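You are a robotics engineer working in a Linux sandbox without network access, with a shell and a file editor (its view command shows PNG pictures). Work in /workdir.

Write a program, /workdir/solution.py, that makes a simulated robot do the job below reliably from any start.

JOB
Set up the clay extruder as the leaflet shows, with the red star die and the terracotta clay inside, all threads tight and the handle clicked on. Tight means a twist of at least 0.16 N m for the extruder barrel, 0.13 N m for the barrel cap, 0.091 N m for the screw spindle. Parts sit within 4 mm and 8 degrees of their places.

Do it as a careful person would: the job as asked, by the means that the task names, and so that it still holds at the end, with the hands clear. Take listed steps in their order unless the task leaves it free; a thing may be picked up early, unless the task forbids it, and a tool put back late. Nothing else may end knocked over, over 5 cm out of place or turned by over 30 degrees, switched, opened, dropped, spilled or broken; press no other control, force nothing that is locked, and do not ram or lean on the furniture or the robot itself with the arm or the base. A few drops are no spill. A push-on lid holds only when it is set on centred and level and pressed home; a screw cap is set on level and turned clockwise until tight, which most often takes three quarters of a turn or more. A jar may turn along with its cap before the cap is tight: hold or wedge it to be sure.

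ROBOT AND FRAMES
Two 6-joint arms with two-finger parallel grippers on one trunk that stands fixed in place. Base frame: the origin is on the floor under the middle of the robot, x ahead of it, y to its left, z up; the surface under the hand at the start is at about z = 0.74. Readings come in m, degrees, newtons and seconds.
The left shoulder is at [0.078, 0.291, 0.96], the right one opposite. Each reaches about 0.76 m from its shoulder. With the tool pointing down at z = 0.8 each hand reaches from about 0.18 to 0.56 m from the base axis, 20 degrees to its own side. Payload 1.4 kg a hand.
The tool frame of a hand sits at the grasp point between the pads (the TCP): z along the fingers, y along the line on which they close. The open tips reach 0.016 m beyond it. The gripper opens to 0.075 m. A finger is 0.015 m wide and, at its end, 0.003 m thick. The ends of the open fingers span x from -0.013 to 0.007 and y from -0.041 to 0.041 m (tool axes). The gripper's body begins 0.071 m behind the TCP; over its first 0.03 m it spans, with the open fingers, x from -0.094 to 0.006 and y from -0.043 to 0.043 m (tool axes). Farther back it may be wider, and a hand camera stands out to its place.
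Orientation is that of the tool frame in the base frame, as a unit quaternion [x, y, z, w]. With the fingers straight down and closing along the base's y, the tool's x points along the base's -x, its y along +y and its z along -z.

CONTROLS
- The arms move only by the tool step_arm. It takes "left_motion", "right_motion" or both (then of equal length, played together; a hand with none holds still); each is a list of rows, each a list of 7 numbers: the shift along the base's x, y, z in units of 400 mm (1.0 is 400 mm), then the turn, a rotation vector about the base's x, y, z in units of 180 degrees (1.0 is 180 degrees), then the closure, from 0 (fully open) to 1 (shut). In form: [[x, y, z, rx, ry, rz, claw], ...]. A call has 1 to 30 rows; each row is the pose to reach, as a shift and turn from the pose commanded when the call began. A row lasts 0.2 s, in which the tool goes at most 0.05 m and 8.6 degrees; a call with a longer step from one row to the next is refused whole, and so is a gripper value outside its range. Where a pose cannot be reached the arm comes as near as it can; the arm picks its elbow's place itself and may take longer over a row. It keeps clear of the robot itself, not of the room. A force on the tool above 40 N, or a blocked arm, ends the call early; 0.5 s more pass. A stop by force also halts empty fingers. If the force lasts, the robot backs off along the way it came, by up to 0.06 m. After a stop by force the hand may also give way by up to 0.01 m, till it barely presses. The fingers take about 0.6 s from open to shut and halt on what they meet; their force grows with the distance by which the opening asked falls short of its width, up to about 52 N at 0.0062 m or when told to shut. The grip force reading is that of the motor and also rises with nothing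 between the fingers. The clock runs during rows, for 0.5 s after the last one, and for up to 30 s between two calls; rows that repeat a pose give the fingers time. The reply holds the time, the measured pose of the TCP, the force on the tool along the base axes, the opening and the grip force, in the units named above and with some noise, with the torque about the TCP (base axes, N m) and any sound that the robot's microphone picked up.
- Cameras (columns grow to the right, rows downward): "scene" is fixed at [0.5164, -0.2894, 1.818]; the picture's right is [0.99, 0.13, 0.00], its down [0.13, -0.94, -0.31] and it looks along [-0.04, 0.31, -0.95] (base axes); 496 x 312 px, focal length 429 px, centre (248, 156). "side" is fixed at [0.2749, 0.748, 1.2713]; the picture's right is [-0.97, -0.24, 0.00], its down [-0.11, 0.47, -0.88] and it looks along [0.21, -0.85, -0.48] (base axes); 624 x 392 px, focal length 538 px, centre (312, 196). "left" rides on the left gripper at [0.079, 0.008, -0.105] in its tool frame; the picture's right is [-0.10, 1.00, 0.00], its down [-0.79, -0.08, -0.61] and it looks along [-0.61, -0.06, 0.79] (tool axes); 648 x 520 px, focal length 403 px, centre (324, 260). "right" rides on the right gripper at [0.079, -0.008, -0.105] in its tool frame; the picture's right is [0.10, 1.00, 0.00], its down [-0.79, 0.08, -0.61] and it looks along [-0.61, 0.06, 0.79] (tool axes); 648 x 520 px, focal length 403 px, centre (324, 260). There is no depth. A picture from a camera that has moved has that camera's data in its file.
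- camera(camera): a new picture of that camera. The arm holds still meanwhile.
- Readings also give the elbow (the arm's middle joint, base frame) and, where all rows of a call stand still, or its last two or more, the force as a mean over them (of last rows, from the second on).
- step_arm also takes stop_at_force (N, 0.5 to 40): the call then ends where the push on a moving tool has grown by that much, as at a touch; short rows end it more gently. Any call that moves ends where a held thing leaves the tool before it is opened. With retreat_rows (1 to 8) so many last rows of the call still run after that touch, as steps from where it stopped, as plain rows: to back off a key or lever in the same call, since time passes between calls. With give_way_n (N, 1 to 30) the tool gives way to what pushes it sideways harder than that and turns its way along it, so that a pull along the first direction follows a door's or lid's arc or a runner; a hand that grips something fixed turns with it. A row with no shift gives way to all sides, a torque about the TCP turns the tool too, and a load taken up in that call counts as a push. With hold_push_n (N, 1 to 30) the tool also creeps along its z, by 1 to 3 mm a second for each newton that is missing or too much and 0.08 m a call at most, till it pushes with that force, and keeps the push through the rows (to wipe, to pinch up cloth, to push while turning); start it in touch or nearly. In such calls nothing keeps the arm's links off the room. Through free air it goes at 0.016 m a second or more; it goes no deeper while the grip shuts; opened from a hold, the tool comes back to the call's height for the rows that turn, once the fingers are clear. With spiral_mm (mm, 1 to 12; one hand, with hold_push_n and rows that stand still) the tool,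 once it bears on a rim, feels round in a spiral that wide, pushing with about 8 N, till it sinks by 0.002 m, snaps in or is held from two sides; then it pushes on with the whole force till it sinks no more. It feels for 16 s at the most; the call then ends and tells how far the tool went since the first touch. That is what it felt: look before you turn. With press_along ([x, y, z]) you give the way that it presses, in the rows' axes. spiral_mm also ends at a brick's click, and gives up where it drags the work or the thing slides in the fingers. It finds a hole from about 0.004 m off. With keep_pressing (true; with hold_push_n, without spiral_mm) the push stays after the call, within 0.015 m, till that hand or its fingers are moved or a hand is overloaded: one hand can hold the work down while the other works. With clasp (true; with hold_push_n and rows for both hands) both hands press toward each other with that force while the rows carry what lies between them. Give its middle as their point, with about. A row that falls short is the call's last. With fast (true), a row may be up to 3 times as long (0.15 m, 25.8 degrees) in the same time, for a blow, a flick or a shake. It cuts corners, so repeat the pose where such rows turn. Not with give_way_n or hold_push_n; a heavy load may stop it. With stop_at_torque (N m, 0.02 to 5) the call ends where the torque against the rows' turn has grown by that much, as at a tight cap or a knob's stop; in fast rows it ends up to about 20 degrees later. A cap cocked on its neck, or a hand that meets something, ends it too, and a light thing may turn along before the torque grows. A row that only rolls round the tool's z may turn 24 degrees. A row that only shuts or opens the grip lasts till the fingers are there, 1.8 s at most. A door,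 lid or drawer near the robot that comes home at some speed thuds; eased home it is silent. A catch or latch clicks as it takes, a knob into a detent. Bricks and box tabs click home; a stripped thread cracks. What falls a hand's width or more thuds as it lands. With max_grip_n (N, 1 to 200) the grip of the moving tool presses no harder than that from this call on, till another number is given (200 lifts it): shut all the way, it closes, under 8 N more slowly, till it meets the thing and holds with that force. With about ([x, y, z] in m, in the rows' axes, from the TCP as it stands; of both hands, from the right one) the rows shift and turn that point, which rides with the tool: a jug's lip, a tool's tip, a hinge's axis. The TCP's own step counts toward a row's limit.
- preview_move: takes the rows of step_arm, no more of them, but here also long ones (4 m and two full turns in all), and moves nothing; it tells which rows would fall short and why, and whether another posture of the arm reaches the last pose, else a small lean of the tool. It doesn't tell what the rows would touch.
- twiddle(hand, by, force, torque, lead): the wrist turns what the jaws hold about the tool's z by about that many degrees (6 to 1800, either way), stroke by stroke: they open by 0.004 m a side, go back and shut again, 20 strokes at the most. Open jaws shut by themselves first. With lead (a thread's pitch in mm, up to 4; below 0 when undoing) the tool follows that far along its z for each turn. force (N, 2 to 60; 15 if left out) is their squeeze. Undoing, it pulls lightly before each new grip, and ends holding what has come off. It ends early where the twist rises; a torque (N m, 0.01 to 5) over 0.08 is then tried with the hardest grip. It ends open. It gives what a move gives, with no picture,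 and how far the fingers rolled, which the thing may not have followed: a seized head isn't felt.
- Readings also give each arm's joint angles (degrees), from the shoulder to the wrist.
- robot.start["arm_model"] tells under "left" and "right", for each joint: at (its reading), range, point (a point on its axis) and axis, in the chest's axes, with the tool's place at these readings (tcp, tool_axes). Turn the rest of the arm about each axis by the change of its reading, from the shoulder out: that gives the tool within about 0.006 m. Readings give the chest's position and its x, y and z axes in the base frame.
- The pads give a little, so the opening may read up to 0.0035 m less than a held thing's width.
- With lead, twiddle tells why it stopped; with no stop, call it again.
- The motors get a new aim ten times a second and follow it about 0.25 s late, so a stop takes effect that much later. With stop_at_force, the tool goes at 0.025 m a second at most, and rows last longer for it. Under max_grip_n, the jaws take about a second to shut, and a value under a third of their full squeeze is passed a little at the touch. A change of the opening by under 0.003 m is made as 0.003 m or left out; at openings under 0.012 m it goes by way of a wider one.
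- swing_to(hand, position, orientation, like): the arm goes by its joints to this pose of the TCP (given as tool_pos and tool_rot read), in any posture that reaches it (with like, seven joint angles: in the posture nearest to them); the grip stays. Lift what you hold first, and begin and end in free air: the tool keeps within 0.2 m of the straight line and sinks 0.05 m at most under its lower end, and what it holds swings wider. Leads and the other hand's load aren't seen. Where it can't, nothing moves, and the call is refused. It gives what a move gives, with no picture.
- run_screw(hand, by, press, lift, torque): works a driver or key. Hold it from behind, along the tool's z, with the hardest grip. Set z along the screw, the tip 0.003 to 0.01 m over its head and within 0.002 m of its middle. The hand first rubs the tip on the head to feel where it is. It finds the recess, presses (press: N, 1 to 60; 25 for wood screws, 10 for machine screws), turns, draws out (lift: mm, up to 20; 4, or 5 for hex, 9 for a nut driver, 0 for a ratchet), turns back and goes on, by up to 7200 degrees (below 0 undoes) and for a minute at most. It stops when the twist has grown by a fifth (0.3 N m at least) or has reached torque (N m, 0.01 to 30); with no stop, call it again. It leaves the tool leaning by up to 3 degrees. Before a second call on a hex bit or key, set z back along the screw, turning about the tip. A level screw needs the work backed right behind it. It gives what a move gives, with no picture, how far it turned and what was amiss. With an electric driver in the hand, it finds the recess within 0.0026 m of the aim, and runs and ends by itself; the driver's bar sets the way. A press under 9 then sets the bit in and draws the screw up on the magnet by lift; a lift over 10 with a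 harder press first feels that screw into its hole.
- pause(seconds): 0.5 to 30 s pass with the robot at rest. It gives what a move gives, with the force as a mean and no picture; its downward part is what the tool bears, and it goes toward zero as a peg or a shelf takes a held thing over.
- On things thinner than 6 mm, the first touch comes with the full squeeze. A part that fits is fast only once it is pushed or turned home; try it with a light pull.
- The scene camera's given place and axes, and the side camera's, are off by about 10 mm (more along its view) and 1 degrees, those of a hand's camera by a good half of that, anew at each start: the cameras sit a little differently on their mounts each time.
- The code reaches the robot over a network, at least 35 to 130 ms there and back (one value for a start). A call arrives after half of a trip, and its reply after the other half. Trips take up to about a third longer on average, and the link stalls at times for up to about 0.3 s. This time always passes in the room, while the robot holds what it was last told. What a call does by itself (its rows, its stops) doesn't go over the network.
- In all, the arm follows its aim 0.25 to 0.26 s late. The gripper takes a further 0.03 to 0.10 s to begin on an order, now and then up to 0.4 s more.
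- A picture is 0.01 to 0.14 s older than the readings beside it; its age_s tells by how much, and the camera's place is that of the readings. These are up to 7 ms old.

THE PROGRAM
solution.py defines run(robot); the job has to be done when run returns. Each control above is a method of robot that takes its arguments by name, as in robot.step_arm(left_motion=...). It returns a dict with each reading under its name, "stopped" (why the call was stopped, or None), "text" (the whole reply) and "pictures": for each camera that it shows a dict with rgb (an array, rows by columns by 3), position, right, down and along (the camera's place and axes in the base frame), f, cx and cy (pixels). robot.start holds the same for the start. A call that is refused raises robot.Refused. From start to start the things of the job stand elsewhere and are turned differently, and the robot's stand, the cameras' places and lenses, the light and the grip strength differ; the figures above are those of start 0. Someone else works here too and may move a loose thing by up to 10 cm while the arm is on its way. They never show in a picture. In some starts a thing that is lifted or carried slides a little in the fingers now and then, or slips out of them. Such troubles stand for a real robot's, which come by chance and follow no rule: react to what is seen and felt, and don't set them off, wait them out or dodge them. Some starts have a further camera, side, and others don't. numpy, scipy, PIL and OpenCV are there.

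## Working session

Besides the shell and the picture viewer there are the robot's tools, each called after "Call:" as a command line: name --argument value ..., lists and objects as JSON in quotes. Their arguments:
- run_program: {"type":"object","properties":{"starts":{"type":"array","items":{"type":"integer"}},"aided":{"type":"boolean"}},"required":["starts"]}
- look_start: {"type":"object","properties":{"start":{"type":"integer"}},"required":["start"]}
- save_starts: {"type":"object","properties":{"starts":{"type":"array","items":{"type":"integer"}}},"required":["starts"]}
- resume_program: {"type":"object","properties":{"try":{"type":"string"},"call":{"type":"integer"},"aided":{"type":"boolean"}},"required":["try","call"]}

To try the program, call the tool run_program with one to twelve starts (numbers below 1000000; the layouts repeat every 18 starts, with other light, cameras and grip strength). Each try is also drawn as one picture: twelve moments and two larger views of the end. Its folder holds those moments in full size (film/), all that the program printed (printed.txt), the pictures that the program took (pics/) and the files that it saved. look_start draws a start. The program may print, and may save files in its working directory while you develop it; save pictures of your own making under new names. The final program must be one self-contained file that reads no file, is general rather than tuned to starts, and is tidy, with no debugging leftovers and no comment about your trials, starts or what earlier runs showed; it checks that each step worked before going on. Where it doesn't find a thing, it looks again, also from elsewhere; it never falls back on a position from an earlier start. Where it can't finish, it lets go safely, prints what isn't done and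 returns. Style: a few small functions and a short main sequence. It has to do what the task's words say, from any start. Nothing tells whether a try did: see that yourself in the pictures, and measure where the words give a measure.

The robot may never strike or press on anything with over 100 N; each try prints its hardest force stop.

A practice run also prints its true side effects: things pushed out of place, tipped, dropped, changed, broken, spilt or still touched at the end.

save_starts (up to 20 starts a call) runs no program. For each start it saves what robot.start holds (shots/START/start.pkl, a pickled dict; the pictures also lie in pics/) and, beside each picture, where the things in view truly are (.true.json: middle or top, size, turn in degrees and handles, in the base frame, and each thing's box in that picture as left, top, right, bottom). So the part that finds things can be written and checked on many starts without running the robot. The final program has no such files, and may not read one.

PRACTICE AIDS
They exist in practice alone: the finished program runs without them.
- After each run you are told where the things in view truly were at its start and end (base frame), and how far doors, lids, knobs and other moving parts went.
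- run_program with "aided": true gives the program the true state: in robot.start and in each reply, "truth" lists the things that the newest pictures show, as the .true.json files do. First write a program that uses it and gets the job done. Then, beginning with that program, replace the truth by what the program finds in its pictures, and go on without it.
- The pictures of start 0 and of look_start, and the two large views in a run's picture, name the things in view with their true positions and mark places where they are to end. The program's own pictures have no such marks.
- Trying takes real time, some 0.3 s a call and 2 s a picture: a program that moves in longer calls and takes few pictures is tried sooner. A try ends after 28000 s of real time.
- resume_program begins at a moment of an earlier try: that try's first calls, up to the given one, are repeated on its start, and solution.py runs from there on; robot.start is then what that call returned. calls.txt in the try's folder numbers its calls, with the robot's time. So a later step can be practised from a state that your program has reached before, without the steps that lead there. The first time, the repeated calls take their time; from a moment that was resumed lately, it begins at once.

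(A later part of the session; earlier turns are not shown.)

```bash
cd /workdir && cat src/c_view.py src/d_cal.py src/e_parts.py
```

```text
# ---------------------------------------------------------------- pictures and outline fitting

class View:
    """A picture, its camera's pose, and its colours as measured against the table's green."""

    def __init__(self, picture, arm=None):
        self.focus, self.centre = picture["f"], np.array([picture["cx"], picture["cy"]]) - 0.5
        self.pose, self.arm, self.screens = camera_pose(picture), arm, []
        rgb = cv2.GaussianBlur(picture["rgb"].astype(np.float32), (0, 0), 0.7)
        self.rgb = picture["rgb"]
        self.size = np.array(rgb.shape[1::-1])
        red, green, blue = np.log(rgb + 12).transpose(2, 0, 1)
        cool, warm = green - red, green - blue
        table = (cool > 0.12) & (cool < 0.45) & (warm > 0.05) & (warm < 0.45)
        self.colours = [c - np.median(c[table]) for c in (cool, warm, (red + green + blue) / 3)]
        self.off_green = np.clip(np.hypot(*self.colours[:2]) / 0.2, 0, 1)
        self.shades = rgb @ np.float32([[1 / 3, -2, 0], [1 / 3, 2, 2], [1 / 3, 0, -2]])
        if arm:
            self.joints = angles(arm.sign, self.pose @ inv(arm.drawn_mount))
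            self.own_fingers = Fingers(None, arm.gap)
            self.screens.append(self.own_fingers)
            self.locate()

    def locate(self):
        """Places a hand camera by its arm's present calibration."""
        self.own_fingers.pose = self.arm.tool_at(self.joints)
        self.pose = self.own_fingers.pose @ self.arm.mount

    def pixels(self, points, pose=np.eye(4)):
        seen = apply(inv(self.pose) @ pose, points)
        return seen[..., :2] / np.maximum(seen[..., 2:], 1) * self.focus + self.centre

    def shows(self, pixels, border=4):
        return ((pixels > border) & (pixels < self.size - 1 - border)).all(-1)

    def likeness(self, tint):
        """How well each pixel suits a tint: the ranges of coolness, warmth and lightness."""
        if tint is None:
            return self.off_green
        beyond = sum(np.maximum(np.maximum(low - c, c - high), 0) for c, (low, high) in zip(self.colours, tint))
        return self.off_green * np.clip(1 - beyond / 0.15, 0, 1)

    def clear_of(self, bodies, margin):
        """1 at the pixels that lie that many pixels or more from these bodies and from the gripper, else 0."""
        mask = np.ones(self.size[::-1], np.float32)
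        mask[int(0.85 * self.size[1]):] = 0
        for body in [self.own_fingers, *bodies]:
            for solid in body.solids:
                hull = cv2.convexHull(self.pixels(solid.corners, body.pose).clip(-5000, 5000).astype(np.int32))
                cv2.polylines(cv2.fillConvexPoly(mask, hull, 0), [hull], True, 0, 2 * margin)
        return mask

    def outline(self, body, spacing=3.0):
        """The points of the body that lie on its visible outline, and their normals in the picture."""
        marks = body.contour(self, spacing)
        marks = marks[self.shows(self.pixels(marks[:, :3], body.pose))]
        for screen in self.screens:
            if screen is not body:
                eye = apply(inv(screen.pose), self.pose[:3, 3])
                for solid in screen.solids:
                    marks = marks[~solid.hides(eye, apply(inv(screen.pose) @ body.pose, marks[:, :3]), 1.2)]
        return marks[:, :3], marks[:, 3:]

    def edges(self, body, reach):
        """For points of the outline the nearest edge across it: (points, normals, pixels, weights).

        Long straight stretches are thinned out, lest they outweigh the ends.
        """
        points, normals = self.outline(body)
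        alike = (normals @ normals.T > 0.99).sum(1)
        kept = np.diff(np.floor(np.cumsum(np.minimum(8 / alike, 1))), prepend=0) > 0
        points, normals = points[kept], normals[kept]
        pixels = self.pixels(points, body.pose)
        if not len(points):
            return points, normals, pixels, np.zeros(0)
        steps = np.arange(-2 * reach - 1, 2 * reach + 1.01, 0.5)
        across = pixels[:, None] + steps[:, None] * normals[:, None]
        along = (normals[:, ::-1] * [1, -1])[:, None]
        profile = sum(sample(self.shades, across + k * along) for k in (-1, 0, 1)) / 3
        slope = norm(profile[:, 2:] - profile[:, :-2], axis=2) / (profile[..., 0].mean(1, keepdims=True) + 50)
        peaks = (slope[:, 1:-1] >= slope[:, :-2]) & (slope[:, 1:-1] > slope[:, 2:])
        inside, outside = (sample(self.off_green, across[:, 2:-2] + k * normals[:, None]) for k in (-2, 3))
        merit = np.minimum(slope[:, 1:-1], 0.08) * peaks * np.exp(-0.5 * (steps[2:-2] / reach) ** 2)
        merit *= 0.15 + np.maximum(inside - outside, 0)
        best = merit.argmax(1)
        before, top, after = (slope[np.arange(len(best)), best + k] for k in range(3))
        offsets = steps[best + 2] + 0.25 * (before - after) / np.minimum(before - 2 * top + after, -1e-6) * merit.any(1)
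        return points, normals, pixels + offsets[:, None] * normals, np.clip((top - 0.015) / 0.05, 0, 1) * merit.any(1)

    def misses(self, body, edges):
        points, normals, pixels, _ = edges
        return ((self.pixels(points, body.pose) - pixels) * normals).sum(1)

    def slide(self, body, poses, reach):
        """Of these poses and the picture shifts, takes what lays the body best on its colour: (merit, shift)."""
        band = max(3, 5 * self.focus / norm(poses[0][:3, 3] - self.pose[:3, 3])) if body.tint else 3
        inner = cv2.GaussianBlur(self.likeness(body.tint), (0, 0), band / 2.2)
        outer = (inner + cv2.GaussianBlur(self.off_green, (0, 0), band / 2.2)) / 2
        shifts = np.mgrid[-reach:reach:band / 1.5, -reach:reach:band / 1.5].reshape(2, -1).T
        best = (0.0, np.zeros(2), poses[0])
        for body.pose in poses:
            points, normals = self.outline(body, 1.6 * band)
            eye = apply(inv(body.pose), self.pose[:3, 3])
            rim = ~np.any([solid.hides(eye, 2 * points - eye, -0.5) for solid in body.solids], 0) | (not body.tint)
            if rim.sum() > 5:
                pixels, normals = self.pixels(points[rim], body.pose) + shifts[:, None], normals[rim]
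                merit = (sample(inner, pixels - band * normals) - sample(outer, pixels + band * normals)).mean(1)
                if merit.max() > best[0]:
                    best = (merit.max(), shifts[merit.argmax()], body.pose)
        body.pose = best[2]
        return best[:2]

    def turn_onto(self, body, reach):
        """Turns the camera so that the body's outline lies on the border of the green; gives the merit."""
        merit, shift = self.slide(body, [body.pose], reach)
        self.pose = self.pose @ frame(0, 0, 0, *np.degrees([shift[1], -shift[0], 0]) / self.focus)
        return merit

    def shift_onto(self, body, poses, reach):
        """Puts the body at the best of these poses, shifted by up to reach mm to where it shows; gives the merit."""
        merit, shift = self.slide(body, poses, reach * self.focus / norm(poses[0][:3, 3] - self.pose[:3, 3]))
        ray = self.pose[:3, :3] @ np.r_[(self.pixels(body.middle) + shift - self.centre) / self.focus, 1]
        way = body.middle - self.pose[:3, 3]
        body.pose = frame(*ray * way[2] / ray[2] - way) @ body.pose
        return merit


def best_views(views, body, count):
    """The nearest and steepest of the views in which nothing hides the body."""
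    def worth(view):
        way = body.middle - view.pose[:3, 3]
        return (len(view.outline(body)[0]) / max(len(body.contour(view, 3)), 1)) ** 4 * -way[2] / norm(way) ** 2
    return [view for view in sorted(views, key=worth, reverse=True)[:count] if worth(view) > 3e-4]


def sample(image, pixels):
    return cv2.remap(image, pixels.astype(np.float32), None, cv2.INTER_LINEAR, borderMode=cv2.BORDER_REPLICATE)


def solve(misses, x, spread, scale, rounds=2):
    """Robust least squares for x, which is expected to be 0 give or take spread."""
    for _ in range(rounds):
        now = misses(x)
        slopes = np.array([(misses(x + step * 1e-3) - now) * 1e3 for step in np.diag(spread)])
        weighted = slopes / (1 + (now / scale) ** 2)
        x = x - spread * np.linalg.solve(weighted @ slopes.T + np.eye(len(x)), weighted @ now + x / spread)
    return x


def track(pairs, arrange, spread, start=None, reaches=(5, 3, 2, 1.5, 1)):
    """Finds the x for which arrange(x) lays each (view, body) on its edges; gives the shares that fit."""
    spread = np.maximum(spread, 1e-4)
    x = np.zeros(len(spread)) if start is None else np.array(start, float)
    for reach in reaches:
        arrange(x)
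        edges = [view.edges(body, reach) for view, body in pairs]

        def misses(x):
            arrange(x)
            return np.concatenate([view.misses(body, e) * e[3] for (view, body), e in zip(pairs, edges)])
        x = solve(misses, x, spread, reach / 2)
    arrange(x)
    return [((abs(view.misses(body, e)) < 1) & (e[3] > 0.2)).sum() / max(len(e[3]), 15)
            for (view, body), e in zip(pairs, edges)]


def nudging(*items):
    """An arrange function that shifts and turns each (thing, pivot pose) by six numbers of x."""
    before = [inv(pivot) @ thing.pose for thing, pivot in items]

    def arrange(x):
        for (thing, pivot), local, step in zip(items, before, np.reshape(x, (-1, 6))):
            thing.pose = pivot @ frame(*step) @ local
    return arrange


def best_fit(view, body, guesses, pivot, spread):
    """Tracks the body from the first pose and, unless that fits well, from the others; gives the share that fits."""
    fits = []
    for body.pose in guesses:
        share = track([(view, body)], nudging((body, pivot)), spread, reaches=(8, 5, 3, 2, 1.5, 1))[0]
        fits.append((share - 0.15 * bool(fits), share, body.pose))
        if share > 0.8:
            break
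    _, share, body.pose = max(fits, key=lambda fit: fit[0])
    LOG('  fit', getattr(body, 'name', 'tower'), [round(float(fit[1]), 2) for fit in fits], change(guesses[0], body.pose).round(1))
    return share


# ---------------------------------------------------------------- calibration

STAND = [box((-50, -65, 1.6), (55, 65, 15.7), 0.7), box((-28.1, -32.1, 45.6), (30, 32.1, 51.9)),
         disc(16.75, 51.9, 65.9, 0.7), box((-18, 26, 15.7), (27, 32, 45.6)), box((-18, -32, 15.7), (27, -26, 45.6))]


def fit_mount(view):
    """Finds how the hand camera sits on its gripper from the outline of the open fingers."""
    arm = view.arm

    def arrange(x):
        arm.mount = arm.drawn_mount @ frame(*x)
        view.locate()
    guesses = []
    for depth in range(-21, 22, 3):
        arrange([0, 0, depth])
        merit, shift = view.slide(view.own_fingers, [view.own_fingers.pose], 54)
        guesses.append((merit, [*(-shift / view.focus * (135 - depth)), depth, 0, 0, 0]))
    return track([(view, view.own_fingers)], arrange, [5, 5, 6, 0.3, 0.3, 0.4], max(guesses)[1])[0] > 0.75


def fit_camera(view, stand, reach):
    """Corrects the view's pose by the outline of the stand; gives the share of the outline that fits."""
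    start, results = view.pose, []
    for depth, turn in itertools.product((0, -12, 12), (0, -4, 4)):
        view.pose = stand.pose @ frame(rz=turn) @ inv(stand.pose) @ start @ frame(z=depth)
        results.append((view.turn_onto(stand, reach), view.pose))
    view.pose = max(results, key=lambda result: result[0])[1]
    return track([(view, stand)], nudging((view, stand.pose)), [8, 8, 8, 2, 2, 2], reaches=(6, 4, 3, 2, 1.5, 1, 1))[0]


def spread_out(candidates, count):
    """That many of the joint postures, as unlike each other as can be, in an order with short ways."""
    chosen = candidates[:1]
    while len(chosen) < min(count, len(candidates)):
        chosen.append(max(candidates, key=lambda q: min(norm(q - other) for other in chosen)))
    order = [chosen.pop(0)]
    while chosen:
        order.append(chosen.pop(int(np.argmin([norm(q - order[-1]) for q in chosen]))))
    return order


def views_round(arm, target):
    """Pictures of the target from several sides."""
    postures = []
    for distance in (300, 240, 380, 450, 520):
        poses = [arm.eye_on(target, arm.bearing(target) + yaw, pitch, distance)
                 for yaw in (0, -25, 25, -50, 50) for pitch in (10, -8, 25, 38)]
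        if distance < 400 or len(postures) < 10:
            postures += [arm.joints_for(pose) for pose in poses if pose[2, 3] > TABLE + 135 and arm.slack(pose) > 8]
    for q in spread_out(postures, 9):
        arm.play([q])
        yield arm.look()


def calibrate(arm, stand, views, stand_spread):
    """Fits the arm's zeros, link errors and camera mount, and the stand's place, to pictures of the stand."""
    mount, place, sights = arm.mount, stand.pose, []
    spread = np.r_[[0.6] * 3, [2.5] * 3, 12, 8, 4, [2] * 15, [0.7] * 3, [0.3] * 3, stand_spread]

    def misses(x):
        arm.zero, arm.errors, arm.mount = x[:6], x[6:24].reshape(6, 3), frame(*x[24:30]) @ mount
        stand.pose = place @ frame(x[30], x[31], rz=x[32])
        return np.ravel([change(stand.pose, arm.tool_at(q) @ arm.mount @ sight) / np.repeat([0.6, 0.14], 3)
                         for q, sight in sights])
    x, error = np.zeros(len(spread)), 0
    for view in itertools.chain(best_views(views, stand, 2), views_round(arm, stand.middle)):
        view.locate()
        share = fit_camera(view, stand, 30 if sights else 80)
        LOG(arm.side, 'stand view', round(share, 2))
        if share > 0.66:
            sights.append((view.joints, inv(view.pose) @ stand.pose))
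            x = solve(misses, solve(misses, x, spread, 100, 1), spread, 3, 1)
            error = np.median(abs(misses(x)))
    LOG(arm.side, 'calibrated', len(sights), round(error, 2), arm.zero, stand.pose[:3, 3], round(heading(stand.pose), 1))
    arm.calibrated = len(sights) > 3 and error < 3
    if not arm.calibrated:
        arm.zero, arm.errors = np.zeros(6), np.zeros((6, 3))
        raise Setback(f"the {arm.side} arm could not be calibrated")


# ---------------------------------------------------------------- parts

# Tints: the ranges of coolness, warmth and lightness, as measured against the table.
RED, TERRACOTTA = ((-3, -0.6), (-0.3, 0.12), (-3, 3)), ((-1.15, -0.65), (0.25, 0.8), (-3, 3))
YELLOW, BLACK = ((-0.7, -0.2), (0.45, 3), (-3, 3)), ((-0.45, -0.1), (-0.35, 0.05), (-3, -0.3))
STEEL, CREAM = ((-0.4, 0), (-0.3, 0.05), (-3, 3)), ((-0.4, -0.15), (-0.2, 0.05), (-0.2, 3))

Thread = collections.namedtuple("Thread", "lead pitch hold twist")   # pitch, hold: of the grasp; twist in N m


class Part(Body):
    """A part. Its frame has the origin in the middle of its lower end, and z upward as it is built in.

    tilts: the ways it can lie on the table. width, force: of the grip. pinch: the point of the tool
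    that goes to the height hold on its axis. entry, landing, seat: how high over the table its lower
    end is when it meets the rim, when it has gone in, and when it is home.
    """

    def __init__(self, name, solids, tint, tilts, width, force, pinch, hold, entry, landing, seat, thread=None):
        super().__init__(solids, tint=tint)
        self.name, self.width, self.force, self.thread = name, width, force, thread
        self.pinch, self.hold = np.array(pinch, float), hold
        self.entry, self.landing, self.seat = entry, landing, seat
        corners = np.vstack([solid.corners for solid in solids])
        self.height, self.radius = corners[:, 2].max(), norm(corners[:, :2], axis=1).max()
        self.round = np.ptp(corners[:, 0]) < 1.2 * np.ptp(corners[:, 1])
        self.rests = [frame(ry=tilt) @ frame(z=-self.height / 2) for tilt in tilts]
        self.rests = [raised(rest, TABLE - apply(rest, corners)[:, 2].min()) for rest in self.rests]
        self.points = filling(solids)
        self.state, self.holder, self.held, self.origin = "loose", None, None, None

    def turned(self, pose, yaw):
        """The pose, turned about the vertical through the part's middle."""
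        middle = apply(pose, (0, 0, self.height / 2))
        return frame(*middle, rz=yaw) @ frame(*-middle) @ pose

    def turnings(self, pose, step):
        """The pose turned in all the ways that differ, step degrees apart."""
        half = 180 if self.round else 90
        return [pose] if self.round and abs(pose[2, 2]) > 0.7 else [self.turned(pose, yaw) for yaw in range(-half, half, step)]

    def lyings(self, spot, step):
        """The poses in which it can lie at that spot of the table."""
        return [pose for rest in self.rests for pose in self.turnings(frame(*spot) @ rest, step)]

    def grasp(self, pitch, hold=None):
        """The tool's pose in the part's frame when it pinches the axis."""
        return frame(z=hold or self.hold) @ pointing(0, pitch) @ frame(*-self.pinch)


def filling(solids, step=4.0):
    """Points that fill the solids."""
    found = []
    for solid in solids:
        low, high = solid.corners.min(0), solid.corners.max(0)
        axes = [np.linspace(a + 0.5, b - 0.5, math.ceil((b - a) / step) + 1) for a, b in zip(low, high)]
        grid = np.stack(np.meshgrid(*axes), -1).reshape(-1, 3)
        found.append(grid[(grid @ solid.planes[:, :3].T + solid.planes[:, 3]).max(1) < 1])
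    return np.vstack(found)


def kit():
    """The parts in the leaflet's order."""
    return [
        Part("die", [disc(12.8, 0, 13, 0.6)], RED, [0], 25.6, 20, (2, 0, 12), 9.5, 66, 61.7, 61.7),
        Part("barrel", [disc(21.3, 0, 22.3), disc(15, 22.3, 95, 1.4)], STEEL, [95], 30, 45, (0, 0, 6), 56,
             66, 62.5, 56.7, Thread(2, 45, 70, 0.32)),
        Part("clay", [disc(10, 0, 49.5, 1.5)], TERRACOTTA, [0], 20, 5, (1, 0, 10), 39, 152, 130, 75),
        Part("piston", [disc(10.7, 0, 22, 1.2)], YELLOW, [0], 21.4, 20, (2, 0, 12), 17.5, 152, 143, 125),
        Part("cap", [disc(19.4, 0, 22)], BLACK, [0], 38.8, 45, (1, 0, 9), 12, 152, 148, 142, Thread(2, 45, 12, 0.28)),
        Part("spindle", [disc(3.8, 0, 51.5, 1.8), disc(13.2, 51.5, 67, 1), disc(4, 67, 79, 1.8)], STEEL, [90], 26, 45,
             (0, 0, 9), 59, 164, 160.3, 148.4, Thread(3, 55, 59, 0.2)),
        Part("handle", [disc(11.5, 0, 12), box((-42, -11, 12), (42, 11, 24), 2.3)], YELLOW, [0], 22, 45, (1, 0, 10), 17,
             227.4, 218, 216),
    ]
```

```bash
cd /workdir && cat src/f_room.py src/g_plan.py src/h_cell.py src/i_finding.py
```

```text
# ---------------------------------------------------------------- clearance and ways

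def finger_balls(gap):
    """Rows of (x, y, z, radius) that cover the fingers, in the tool frame."""
    balls = []
    for z, thick in ((13, 3), (7, 4), (0, 5.5), (-9, 7), (-20, 11), (-35, 19), (-52, 28)):
        radius = thick / 2 + 0.5
        for x in np.linspace(7 - radius, 0.88 * z - 19 + radius, 3 if z > 5 else 5):
            balls += [(x, side * (gap + thick) / 2, z, radius) for side in (1, -1)]
    return np.array(balls)


BODY_BALLS = np.array([(x, y, -84, 15) for x in (-8, -32, -56, -80) for y in (-36, -12, 12, 36)]
                      + [(-44, 0, z, 33) for z in (-115, -140, -170, -200)]
                      + [(x, 0, -115, 9) for x in (0, 15, 30, 45, 60)] + [(82, y, -110, 17) for y in (-8, 8)])


def placed(pose, balls):
    return np.c_[apply(pose, balls[:, :3]), balls[:, 3]]


def hand_balls(pose, gap):
    return placed(pose, np.vstack([finger_balls(gap), BODY_BALLS]))


def arm_balls(arm, q):
    joints = [pose[:3, 3] for pose in links(arm.sign, q + arm.zero, arm.errors)[1:5]]
    return np.vstack([np.c_[np.linspace(a, b, 8), [45] * 8] for a, b in zip(joints, joints[1:])])


class Room:
    """What stands in the way, as points."""

    def __init__(self, clouds):
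        self.tree = cKDTree(np.vstack(clouds))

    def clearance(self, balls, enough=40.0):
        gaps = self.tree.query(balls[:, :3], distance_upper_bound=enough + balls[:, 3].max())[0] - balls[:, 3]
        return min(gaps.min(), enough)


def travel(arm, goal, room, load=None, gap=None):
    """Takes the tool, and the part it holds, to the goal by the shortest way that keeps clear."""
    cargo = np.zeros((0, 4)) if load is None else np.c_[apply(load.held, load.points[::5]), [3] * len(load.points[::5])]
    carried = np.vstack([finger_balls(gap or arm.gap), BODY_BALLS, cargo])

    def clearance(q):
        balls = placed(arm.tool_at(q), carried)
        return min(room.clearance(np.vstack([balls, arm_balls(arm, q)])), (balls[:, 2] - balls[:, 3]).min() - TABLE)

    def detours(pose):
        back = frame(rz=arm.bearing(pose[:3, 3]))[:3, 0]
        stops = [frame(*(-pull * back + (0, 0, lift))) @ pose
                 for lift, pull in ((50, 0), (50, 70), (110, 30), (100, 130), (180, 90))]
        return [()] + [(arm.joints_for(stop),) for stop in stops if arm.slack(stop) > 1]
    end = arm.joints_for(goal)
    if arm.slack(goal) < 0:
        raise Setback(f"the {arm.side} arm cannot reach that far")
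    routes = [(*out, *middle, *into, end) for out in detours(arm.pose) for into in detours(goal)
              for middle in ((), (arm.home,))]
    routes.sort(key=lambda route: norm(np.diff([arm.joints, *route], axis=0), axis=1).sum() + 5 * len(route))
    wanted = min(25, clearance(arm.joints) - 2, clearance(end) - 2)
    legs = {}

    def leg(a, b):
        key = (*a, *b)
        if key not in legs:
            legs[key] = min(clearance(q) for q in np.linspace(a, b, 3 + int(norm(b - a) / 3)))
        return legs[key]
    best = max(routes, key=lambda route: min(wanted, *(leg(a, b) for a, b in zip((arm.joints,) + route, route)))) \
        if leg(arm.joints, end) < wanted else (end,)
    arm.play(best, gap=gap)


# ---------------------------------------------------------------- choosing grasps

PITCHES = [*range(-135, 16, 15), 25, 30, 35, 40, 45, 50, 60, 65, 75, 90, 105, 120, 130, 135, 150]
RISE = 45.0   # a part is approached from this far above

Grasp = collections.namedtuple("Grasp", "mark pitch twist pose")   # pose: of the part, once it is squeezed


def rating(arm, pose, gap, room):
    """How good a tool pose at the table is: above 0 it can be used, and 1 is ample."""
    if pose[2, 2] > -0.6:
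        return -1.0
    marks = [(arm.slack(pose) - 1) / 10]
    if min(marks) > 0:
        balls = hand_balls(pose, gap)
        low = balls[:, 2] - balls[:, 3] - TABLE
        marks += [(low.min() - 2) * 5, (low[-len(BODY_BALLS):].min() - 4) / 12, (arm.slack(raised(pose, RISE)) - 1) / 10]
    if min(marks) > 0:
        marks += [(min(room.clearance(balls + (0, 0, up, 0)) for up in (0, 15, 30)) - 2) / 12]
    return min(1.0, *marks)


def opening(part, twist=0):
    return min(OPEN, part.width + 20 + abs(twist))


def grasps(arm, part, pose, room, pitches=PITCHES, plain=False):
    """The best grasp at each pitch for the part at that pose; plain leaves out the slanted ones."""
    free = part.round and abs(pose[2, 2]) > 0.7
    spins = range(0, 360, 30 if plain else 10) if free else (0, 180) if plain or not part.round else range(0, 360, 15)
    middle, best = apply(pose, (0, 0, part.hold)), {}
    tools = {pitch: part.grasp(pitch) for pitch in pitches}
    for twist, spin in itertools.product((0,) if free or plain else (0, -20, 20, -35, 35), spins):
        turned = frame(*middle, rz=twist) @ frame(*-middle) @ pose @ frame(rz=spin)
        for pitch in pitches:
            tool = turned @ tools[pitch]
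            askew = abs((heading(tool) - arm.bearing(middle) + 180) % 360 - 180)
            worth = (1 - abs(twist) / 50) * (1 - abs(tool[2, 1])) * (1 - askew / 2000)
            so_far = best[pitch].mark if pitch in best else 0
            mark = worth > so_far and worth * rating(arm, tool, opening(part, twist), room)
            if mark > so_far:
                best[pitch] = Grasp(mark, pitch, twist, turned)
    return best


def turning_range(arm, axis, grasp, heights, span=110):
    """The least and the greatest yaw, at most span apart, at which a grasp reaches these heights on the axis."""
    ahead = round(arm.bearing(axis))
    yaws = [yaw for yaw in range(ahead - 55, ahead + 56, 5)
            if all(arm.slack(frame(*axis + (0, 0, z), rz=yaw) @ grasp) > 5 for z in heights)]
    if not yaws:
        return None
    spare = max(yaws[-1] - yaws[0] - span, 0) / 2
    return yaws[0] + spare, yaws[-1] - spare


def building_pitches(cell, part):
    """The pitches at which the left hand can build the part in, and how well each suits that."""
    suits = {}
    for pitch in (p for p in PITCHES if 25 <= p <= 90):
        yaws = turning_range(cell.left, cell.axis, part.grasp(pitch), (part.landing - 5, part.entry + 25))
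        if yaws:
            suits[pitch] = min(1, np.ptp(yaws) / (80 if part.thread else 30)) - pitch / 2000
    return suits


def building_grasp(cell, part, pose, room, suits, plain=False):
    options = [grasp._replace(mark=grasp.mark * suits[pitch])
               for pitch, grasp in grasps(cell.left, part, pose, room, suits, plain).items()]
    return max(options, key=lambda grasp: grasp.mark, default=Grasp(0, 0, 0, None))


def staging(cell, part, suits):
    """How to lay the part where the left hand can take it well: (mark, arm, grasp, new pose)."""
    arms = [(arm, cell.room(arm, part)) for arm in (cell.left, cell.right)]
    takes = [grasps(arm, part, part.pose, room) for arm, room in arms]
    spots = [(x, y) for x in range(300, 521, 40) for y in range(-120, 441, 40)]
    reach = max(part.radius, part.height / 2)
    spare = {spot: arms[0][1].clearance(np.array([[*spot, TABLE + 10, reach]]), 60) for spot in spots}
    spots.sort(key=lambda spot: norm(np.subtract(spot, (370, part.middle[1] / 2 + 30))) / 6 - spare[spot])
    best = (0, None, None, None)
    for spot in [spot for spot in spots if spare[spot] > 20][:14]:
        for pose in part.lyings(spot, 30):
            then = building_grasp(cell, part, pose, arms[0][1], suits, True).mark
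            for (arm, room), take in zip(arms, takes):
                pitches = [pitch for pitch in take if min(take[pitch].mark, then) > best[0] / 0.9]
                for pitch, put in grasps(arm, part, pose, room, pitches, True).items():
                    mark = take[pitch].mark * min(put.mark, then)
                    if mark > best[0]:
                        best = (mark, arm, take[pitch], put.pose)
    return best


# ---------------------------------------------------------------- the work cell

class Cell:
    """The arms, the stand with what is built on it, the loose parts and the things to keep clear of."""

    def __init__(self, robot):
        self.robot, self.left, self.right = robot, Arm(robot, "left"), Arm(robot, "right")
        self.tower, self.parts = Body(STAND), kit()
        self.clutter, self.top = np.zeros((0, 3)), 65.9

    @property
    def axis(self):
        return self.tower.pose[:3, 3]

    def on_axis(self, height, yaw=0.0):
        return frame(*self.axis + (0, 0, height), rz=yaw)

    def other(self, arm):
        return self.right if arm is self.left else self.left

    def room(self, arm, without=None):
        """Everything that the arm must not touch."""
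        other = self.other(arm)
        balls = np.vstack([hand_balls(other.pose, other.gap), arm_balls(other, other.joints)])
        shell = np.vstack([balls[:, :3] + balls[:, 3:] * side for side in np.vstack([np.eye(3), -np.eye(3)])])
        loose = [apply(part.pose, part.points) for part in self.parts if part is not without and part.pose is not None]
        return Room([self.clutter, shell, apply(self.tower.pose, filling(STAND, 6)), *loose])

    def add(self, part):
        """Counts the part as built in."""
        part.pose, part.state = raised(self.tower.pose, part.seat), "built"
        self.tower.solids += [Solid(solid.corners + (0, 0, part.seat)) for solid in part.solids]
        self.top = max(self.top, part.seat + part.height)


# ---------------------------------------------------------------- finding things on the table

CELL = 4.0
SPOTS = np.stack(np.meshgrid(np.arange(272, 860, CELL), np.arange(-420, 600, CELL), indexing="ij"), -1)
KIT_SPREAD = 480.0   # the parts are sought this far round the stand


def overlook(arm, sides):
    """Pictures of the near and the far part of the table from above these places along y."""
    views = []
    for y, k in itertools.product(sides, range(3)):
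        pose = frame(270 + 35 * k, y, 980 + 35 * k) @ pointing(arm.bearing((300, y)) / 2, 14 * k - 3)
        arm.play([arm.joints_for(pose)], gap=OPEN)
        views.append(arm.look())
    return views


def overhead(view, image, height):
    """The image laid onto the level plane at that height over the table; 0 outside the picture."""
    pixels = view.pixels(np.dstack([SPOTS, np.full(SPOTS.shape[:2], TABLE + height)]))
    return sample(image, pixels) * view.shows(pixels)


def likely_spots(views, tint, known, radius, height):
    """The places on the table where the views show most of that tint in a patch of about that radius."""
    seen, like, covered = np.sum([[overhead(view, image * mask, height) for image in (1, view.likeness(tint), view.off_green)]
                                  for view in views for mask in [view.clear_of(known, 5)]], 0)
    brush = cv2.getStructuringElement(cv2.MORPH_ELLIPSE, (int(3 * radius / CELL) | 1,) * 2)
    broad = cv2.morphologyEx(covered / (seen + 0.2), cv2.MORPH_OPEN, brush)
    patch = cv2.GaussianBlur(np.maximum(like / (seen + 0.2) - broad, 0), (0, 0), 0.6 * radius / CELL)
    peaks = (patch == cv2.dilate(patch, brush)) & (patch > 0.04)
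    for body in known[:1]:
        peaks &= norm(SPOTS - body.middle[:2], axis=2) < KIT_SPREAD
    return SPOTS[peaks][np.argsort(-patch[peaks])[:5]]


def find_stand(views):
    """The pose of the stand, as well as uncalibrated views tell it."""
    stand, fits = Body(STAND, tint=CREAM), []
    for spot in likely_spots(views, CREAM, [], 60, 25):
        stand.pose = frame(*spot, TABLE)
        for view in best_views(views, stand, 2):
            merit = view.shift_onto(stand, [frame(*spot, TABLE, rz=yaw) for yaw in range(-60, 61, 6)], 40)
            fits.append((merit, stand.pose))
    LOG('stand', [(round(m, 2), p[:2, 3].round(), round(heading(p))) for m, p in sorted(fits, key=lambda f: -f[0])[:4]])
    merit, pose = max(fits, key=lambda fit: fit[0], default=(0, None))
    if merit < 0.45:
        raise Setback("the stand is not to be seen")
    return pose


def confirm(view, part, poses, reach):
    """Fits the part, which lies on the table near one of these poses, to the view; gives how well, up to 1."""
    merit = view.shift_onto(part, poses, reach)
    share = track([(view, part)], nudging((part, frame(*part.middle))), [4, 4, 2, 0, 0, 6], reaches=(4, 2.5, 1.5, 1))[0]
    LOG('confirm', getattr(part, 'name', 'tower'), round(float(merit), 2), round(share, 2), part.middle.round())
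    return (merit + share) / 2


def find_part(views, part, known):
    """The pose of a loose part on the table, or None."""
    fits = []
    for spot in likely_spots(views, part.tint, known, max(part.radius, part.height / 4), part.rests[0][2, 3] - TABLE + 8):
        part.pose = frame(*spot) @ part.rests[0]
        seen = [(confirm(view, part, part.lyings(spot, 12), 10 + part.height / 3), part.pose) for view in best_views(views, part, 3)]
        if seen:
            fits.append((sum(merit for merit, _ in seen) / (len(seen) + 0.3), max(seen, key=lambda fit: fit[0])[1]))
    merit, pose = max(fits, key=lambda fit: fit[0], default=(0, None))
    LOG('find', part.name, [(round(float(m), 2), *p[:2, 3].round().astype(int).tolist()) for m, p in sorted(fits, key=lambda f: -f[0])])
    return pose if merit > 0.38 else None


def find_clutter(views, known):
    """Points that fill whatever else stands on the table; what is broad is taken to be tall."""
    masks = [view.clear_of(known, 8) for view in views]
    greens = [cv2.erode(np.float32(cv2.medianBlur(view.off_green, 5) < 0.6), np.ones((7, 7))) for view in views]
    filled, layers = True, []
    for height in (10, 18, 26, 34, 42):
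        seen = sum(overhead(view, mask, height) for view, mask in zip(views, masks))
        through = sum(overhead(view, green, height) for view, green in zip(views, greens))
        filled = filled & (cv2.medianBlur(np.uint8((seen > 1.5) & (through < 0.5)), 3) > 0)
        layers.append((height, filled))
    broad = cv2.morphologyEx(np.uint8(filled), cv2.MORPH_OPEN, np.ones((17, 17))) > 0
    layers += [(2, layers[0][1])] + [(height, broad) for height in range(60, 300, 25)]
    return np.vstack([np.insert(SPOTS[layer], 2, TABLE + height, 1) for height, layer in layers])


def learn_arm(cell, arm, views):
    """Calibrates the arm on the stand. The left arm comes first and fixes the stand's place."""
    if not any(map(fit_mount, [View(cell.robot.start["pictures"][arm.side], arm), *views])):
        raise Setback(f"the {arm.side} camera does not show the fingers")
    for view in views:
        view.locate()
    first = arm is cell.left
    stand = Body(STAND, find_stand(views) if first else cell.tower.pose, CREAM)
    calibrate(arm, stand, views, [40, 40, 8] if first else [0.01] * 3)
    cell.tower.pose = stand.pose
    for view in views:
        view.locate()


def survey(cell, aside):
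    """Finds the stand, the loose parts and the clutter, looking from that far aside of the usual places."""
    views, tower = [], cell.tower
    for arm, sides in ((cell.left, (430, 130)), (cell.right, (-130,))):
        own = overlook(arm, np.add(sides, aside))
        if not arm.calibrated:
            learn_arm(cell, arm, own)
        arm.play([arm.home])
        views += own
    found = find_stand(views)
    if norm(change(tower.pose, found)) > 15:
        tower.pose = found
        for view in best_views(views, tower, 1):
            confirm(view, tower, [found], 12)
    known = [tower]
    for view in views:
        view.screens.append(tower)
    for part in sorted(cell.parts, key=lambda part: -len(part.points)):
        if part.state in ("loose", "offered"):
            part.pose = find_part(views, part, known)
            part.state = part.state if part.pose is None else "loose"
        if part.state != "loose":
            part.pose = raised(tower.pose, part.seat if part.state == "built" else part.landing)
        known += [part] * (part.pose is not None)
    cell.clutter = find_clutter(views, known)
    SAVE(cell, f'survey{REC.n}')
```

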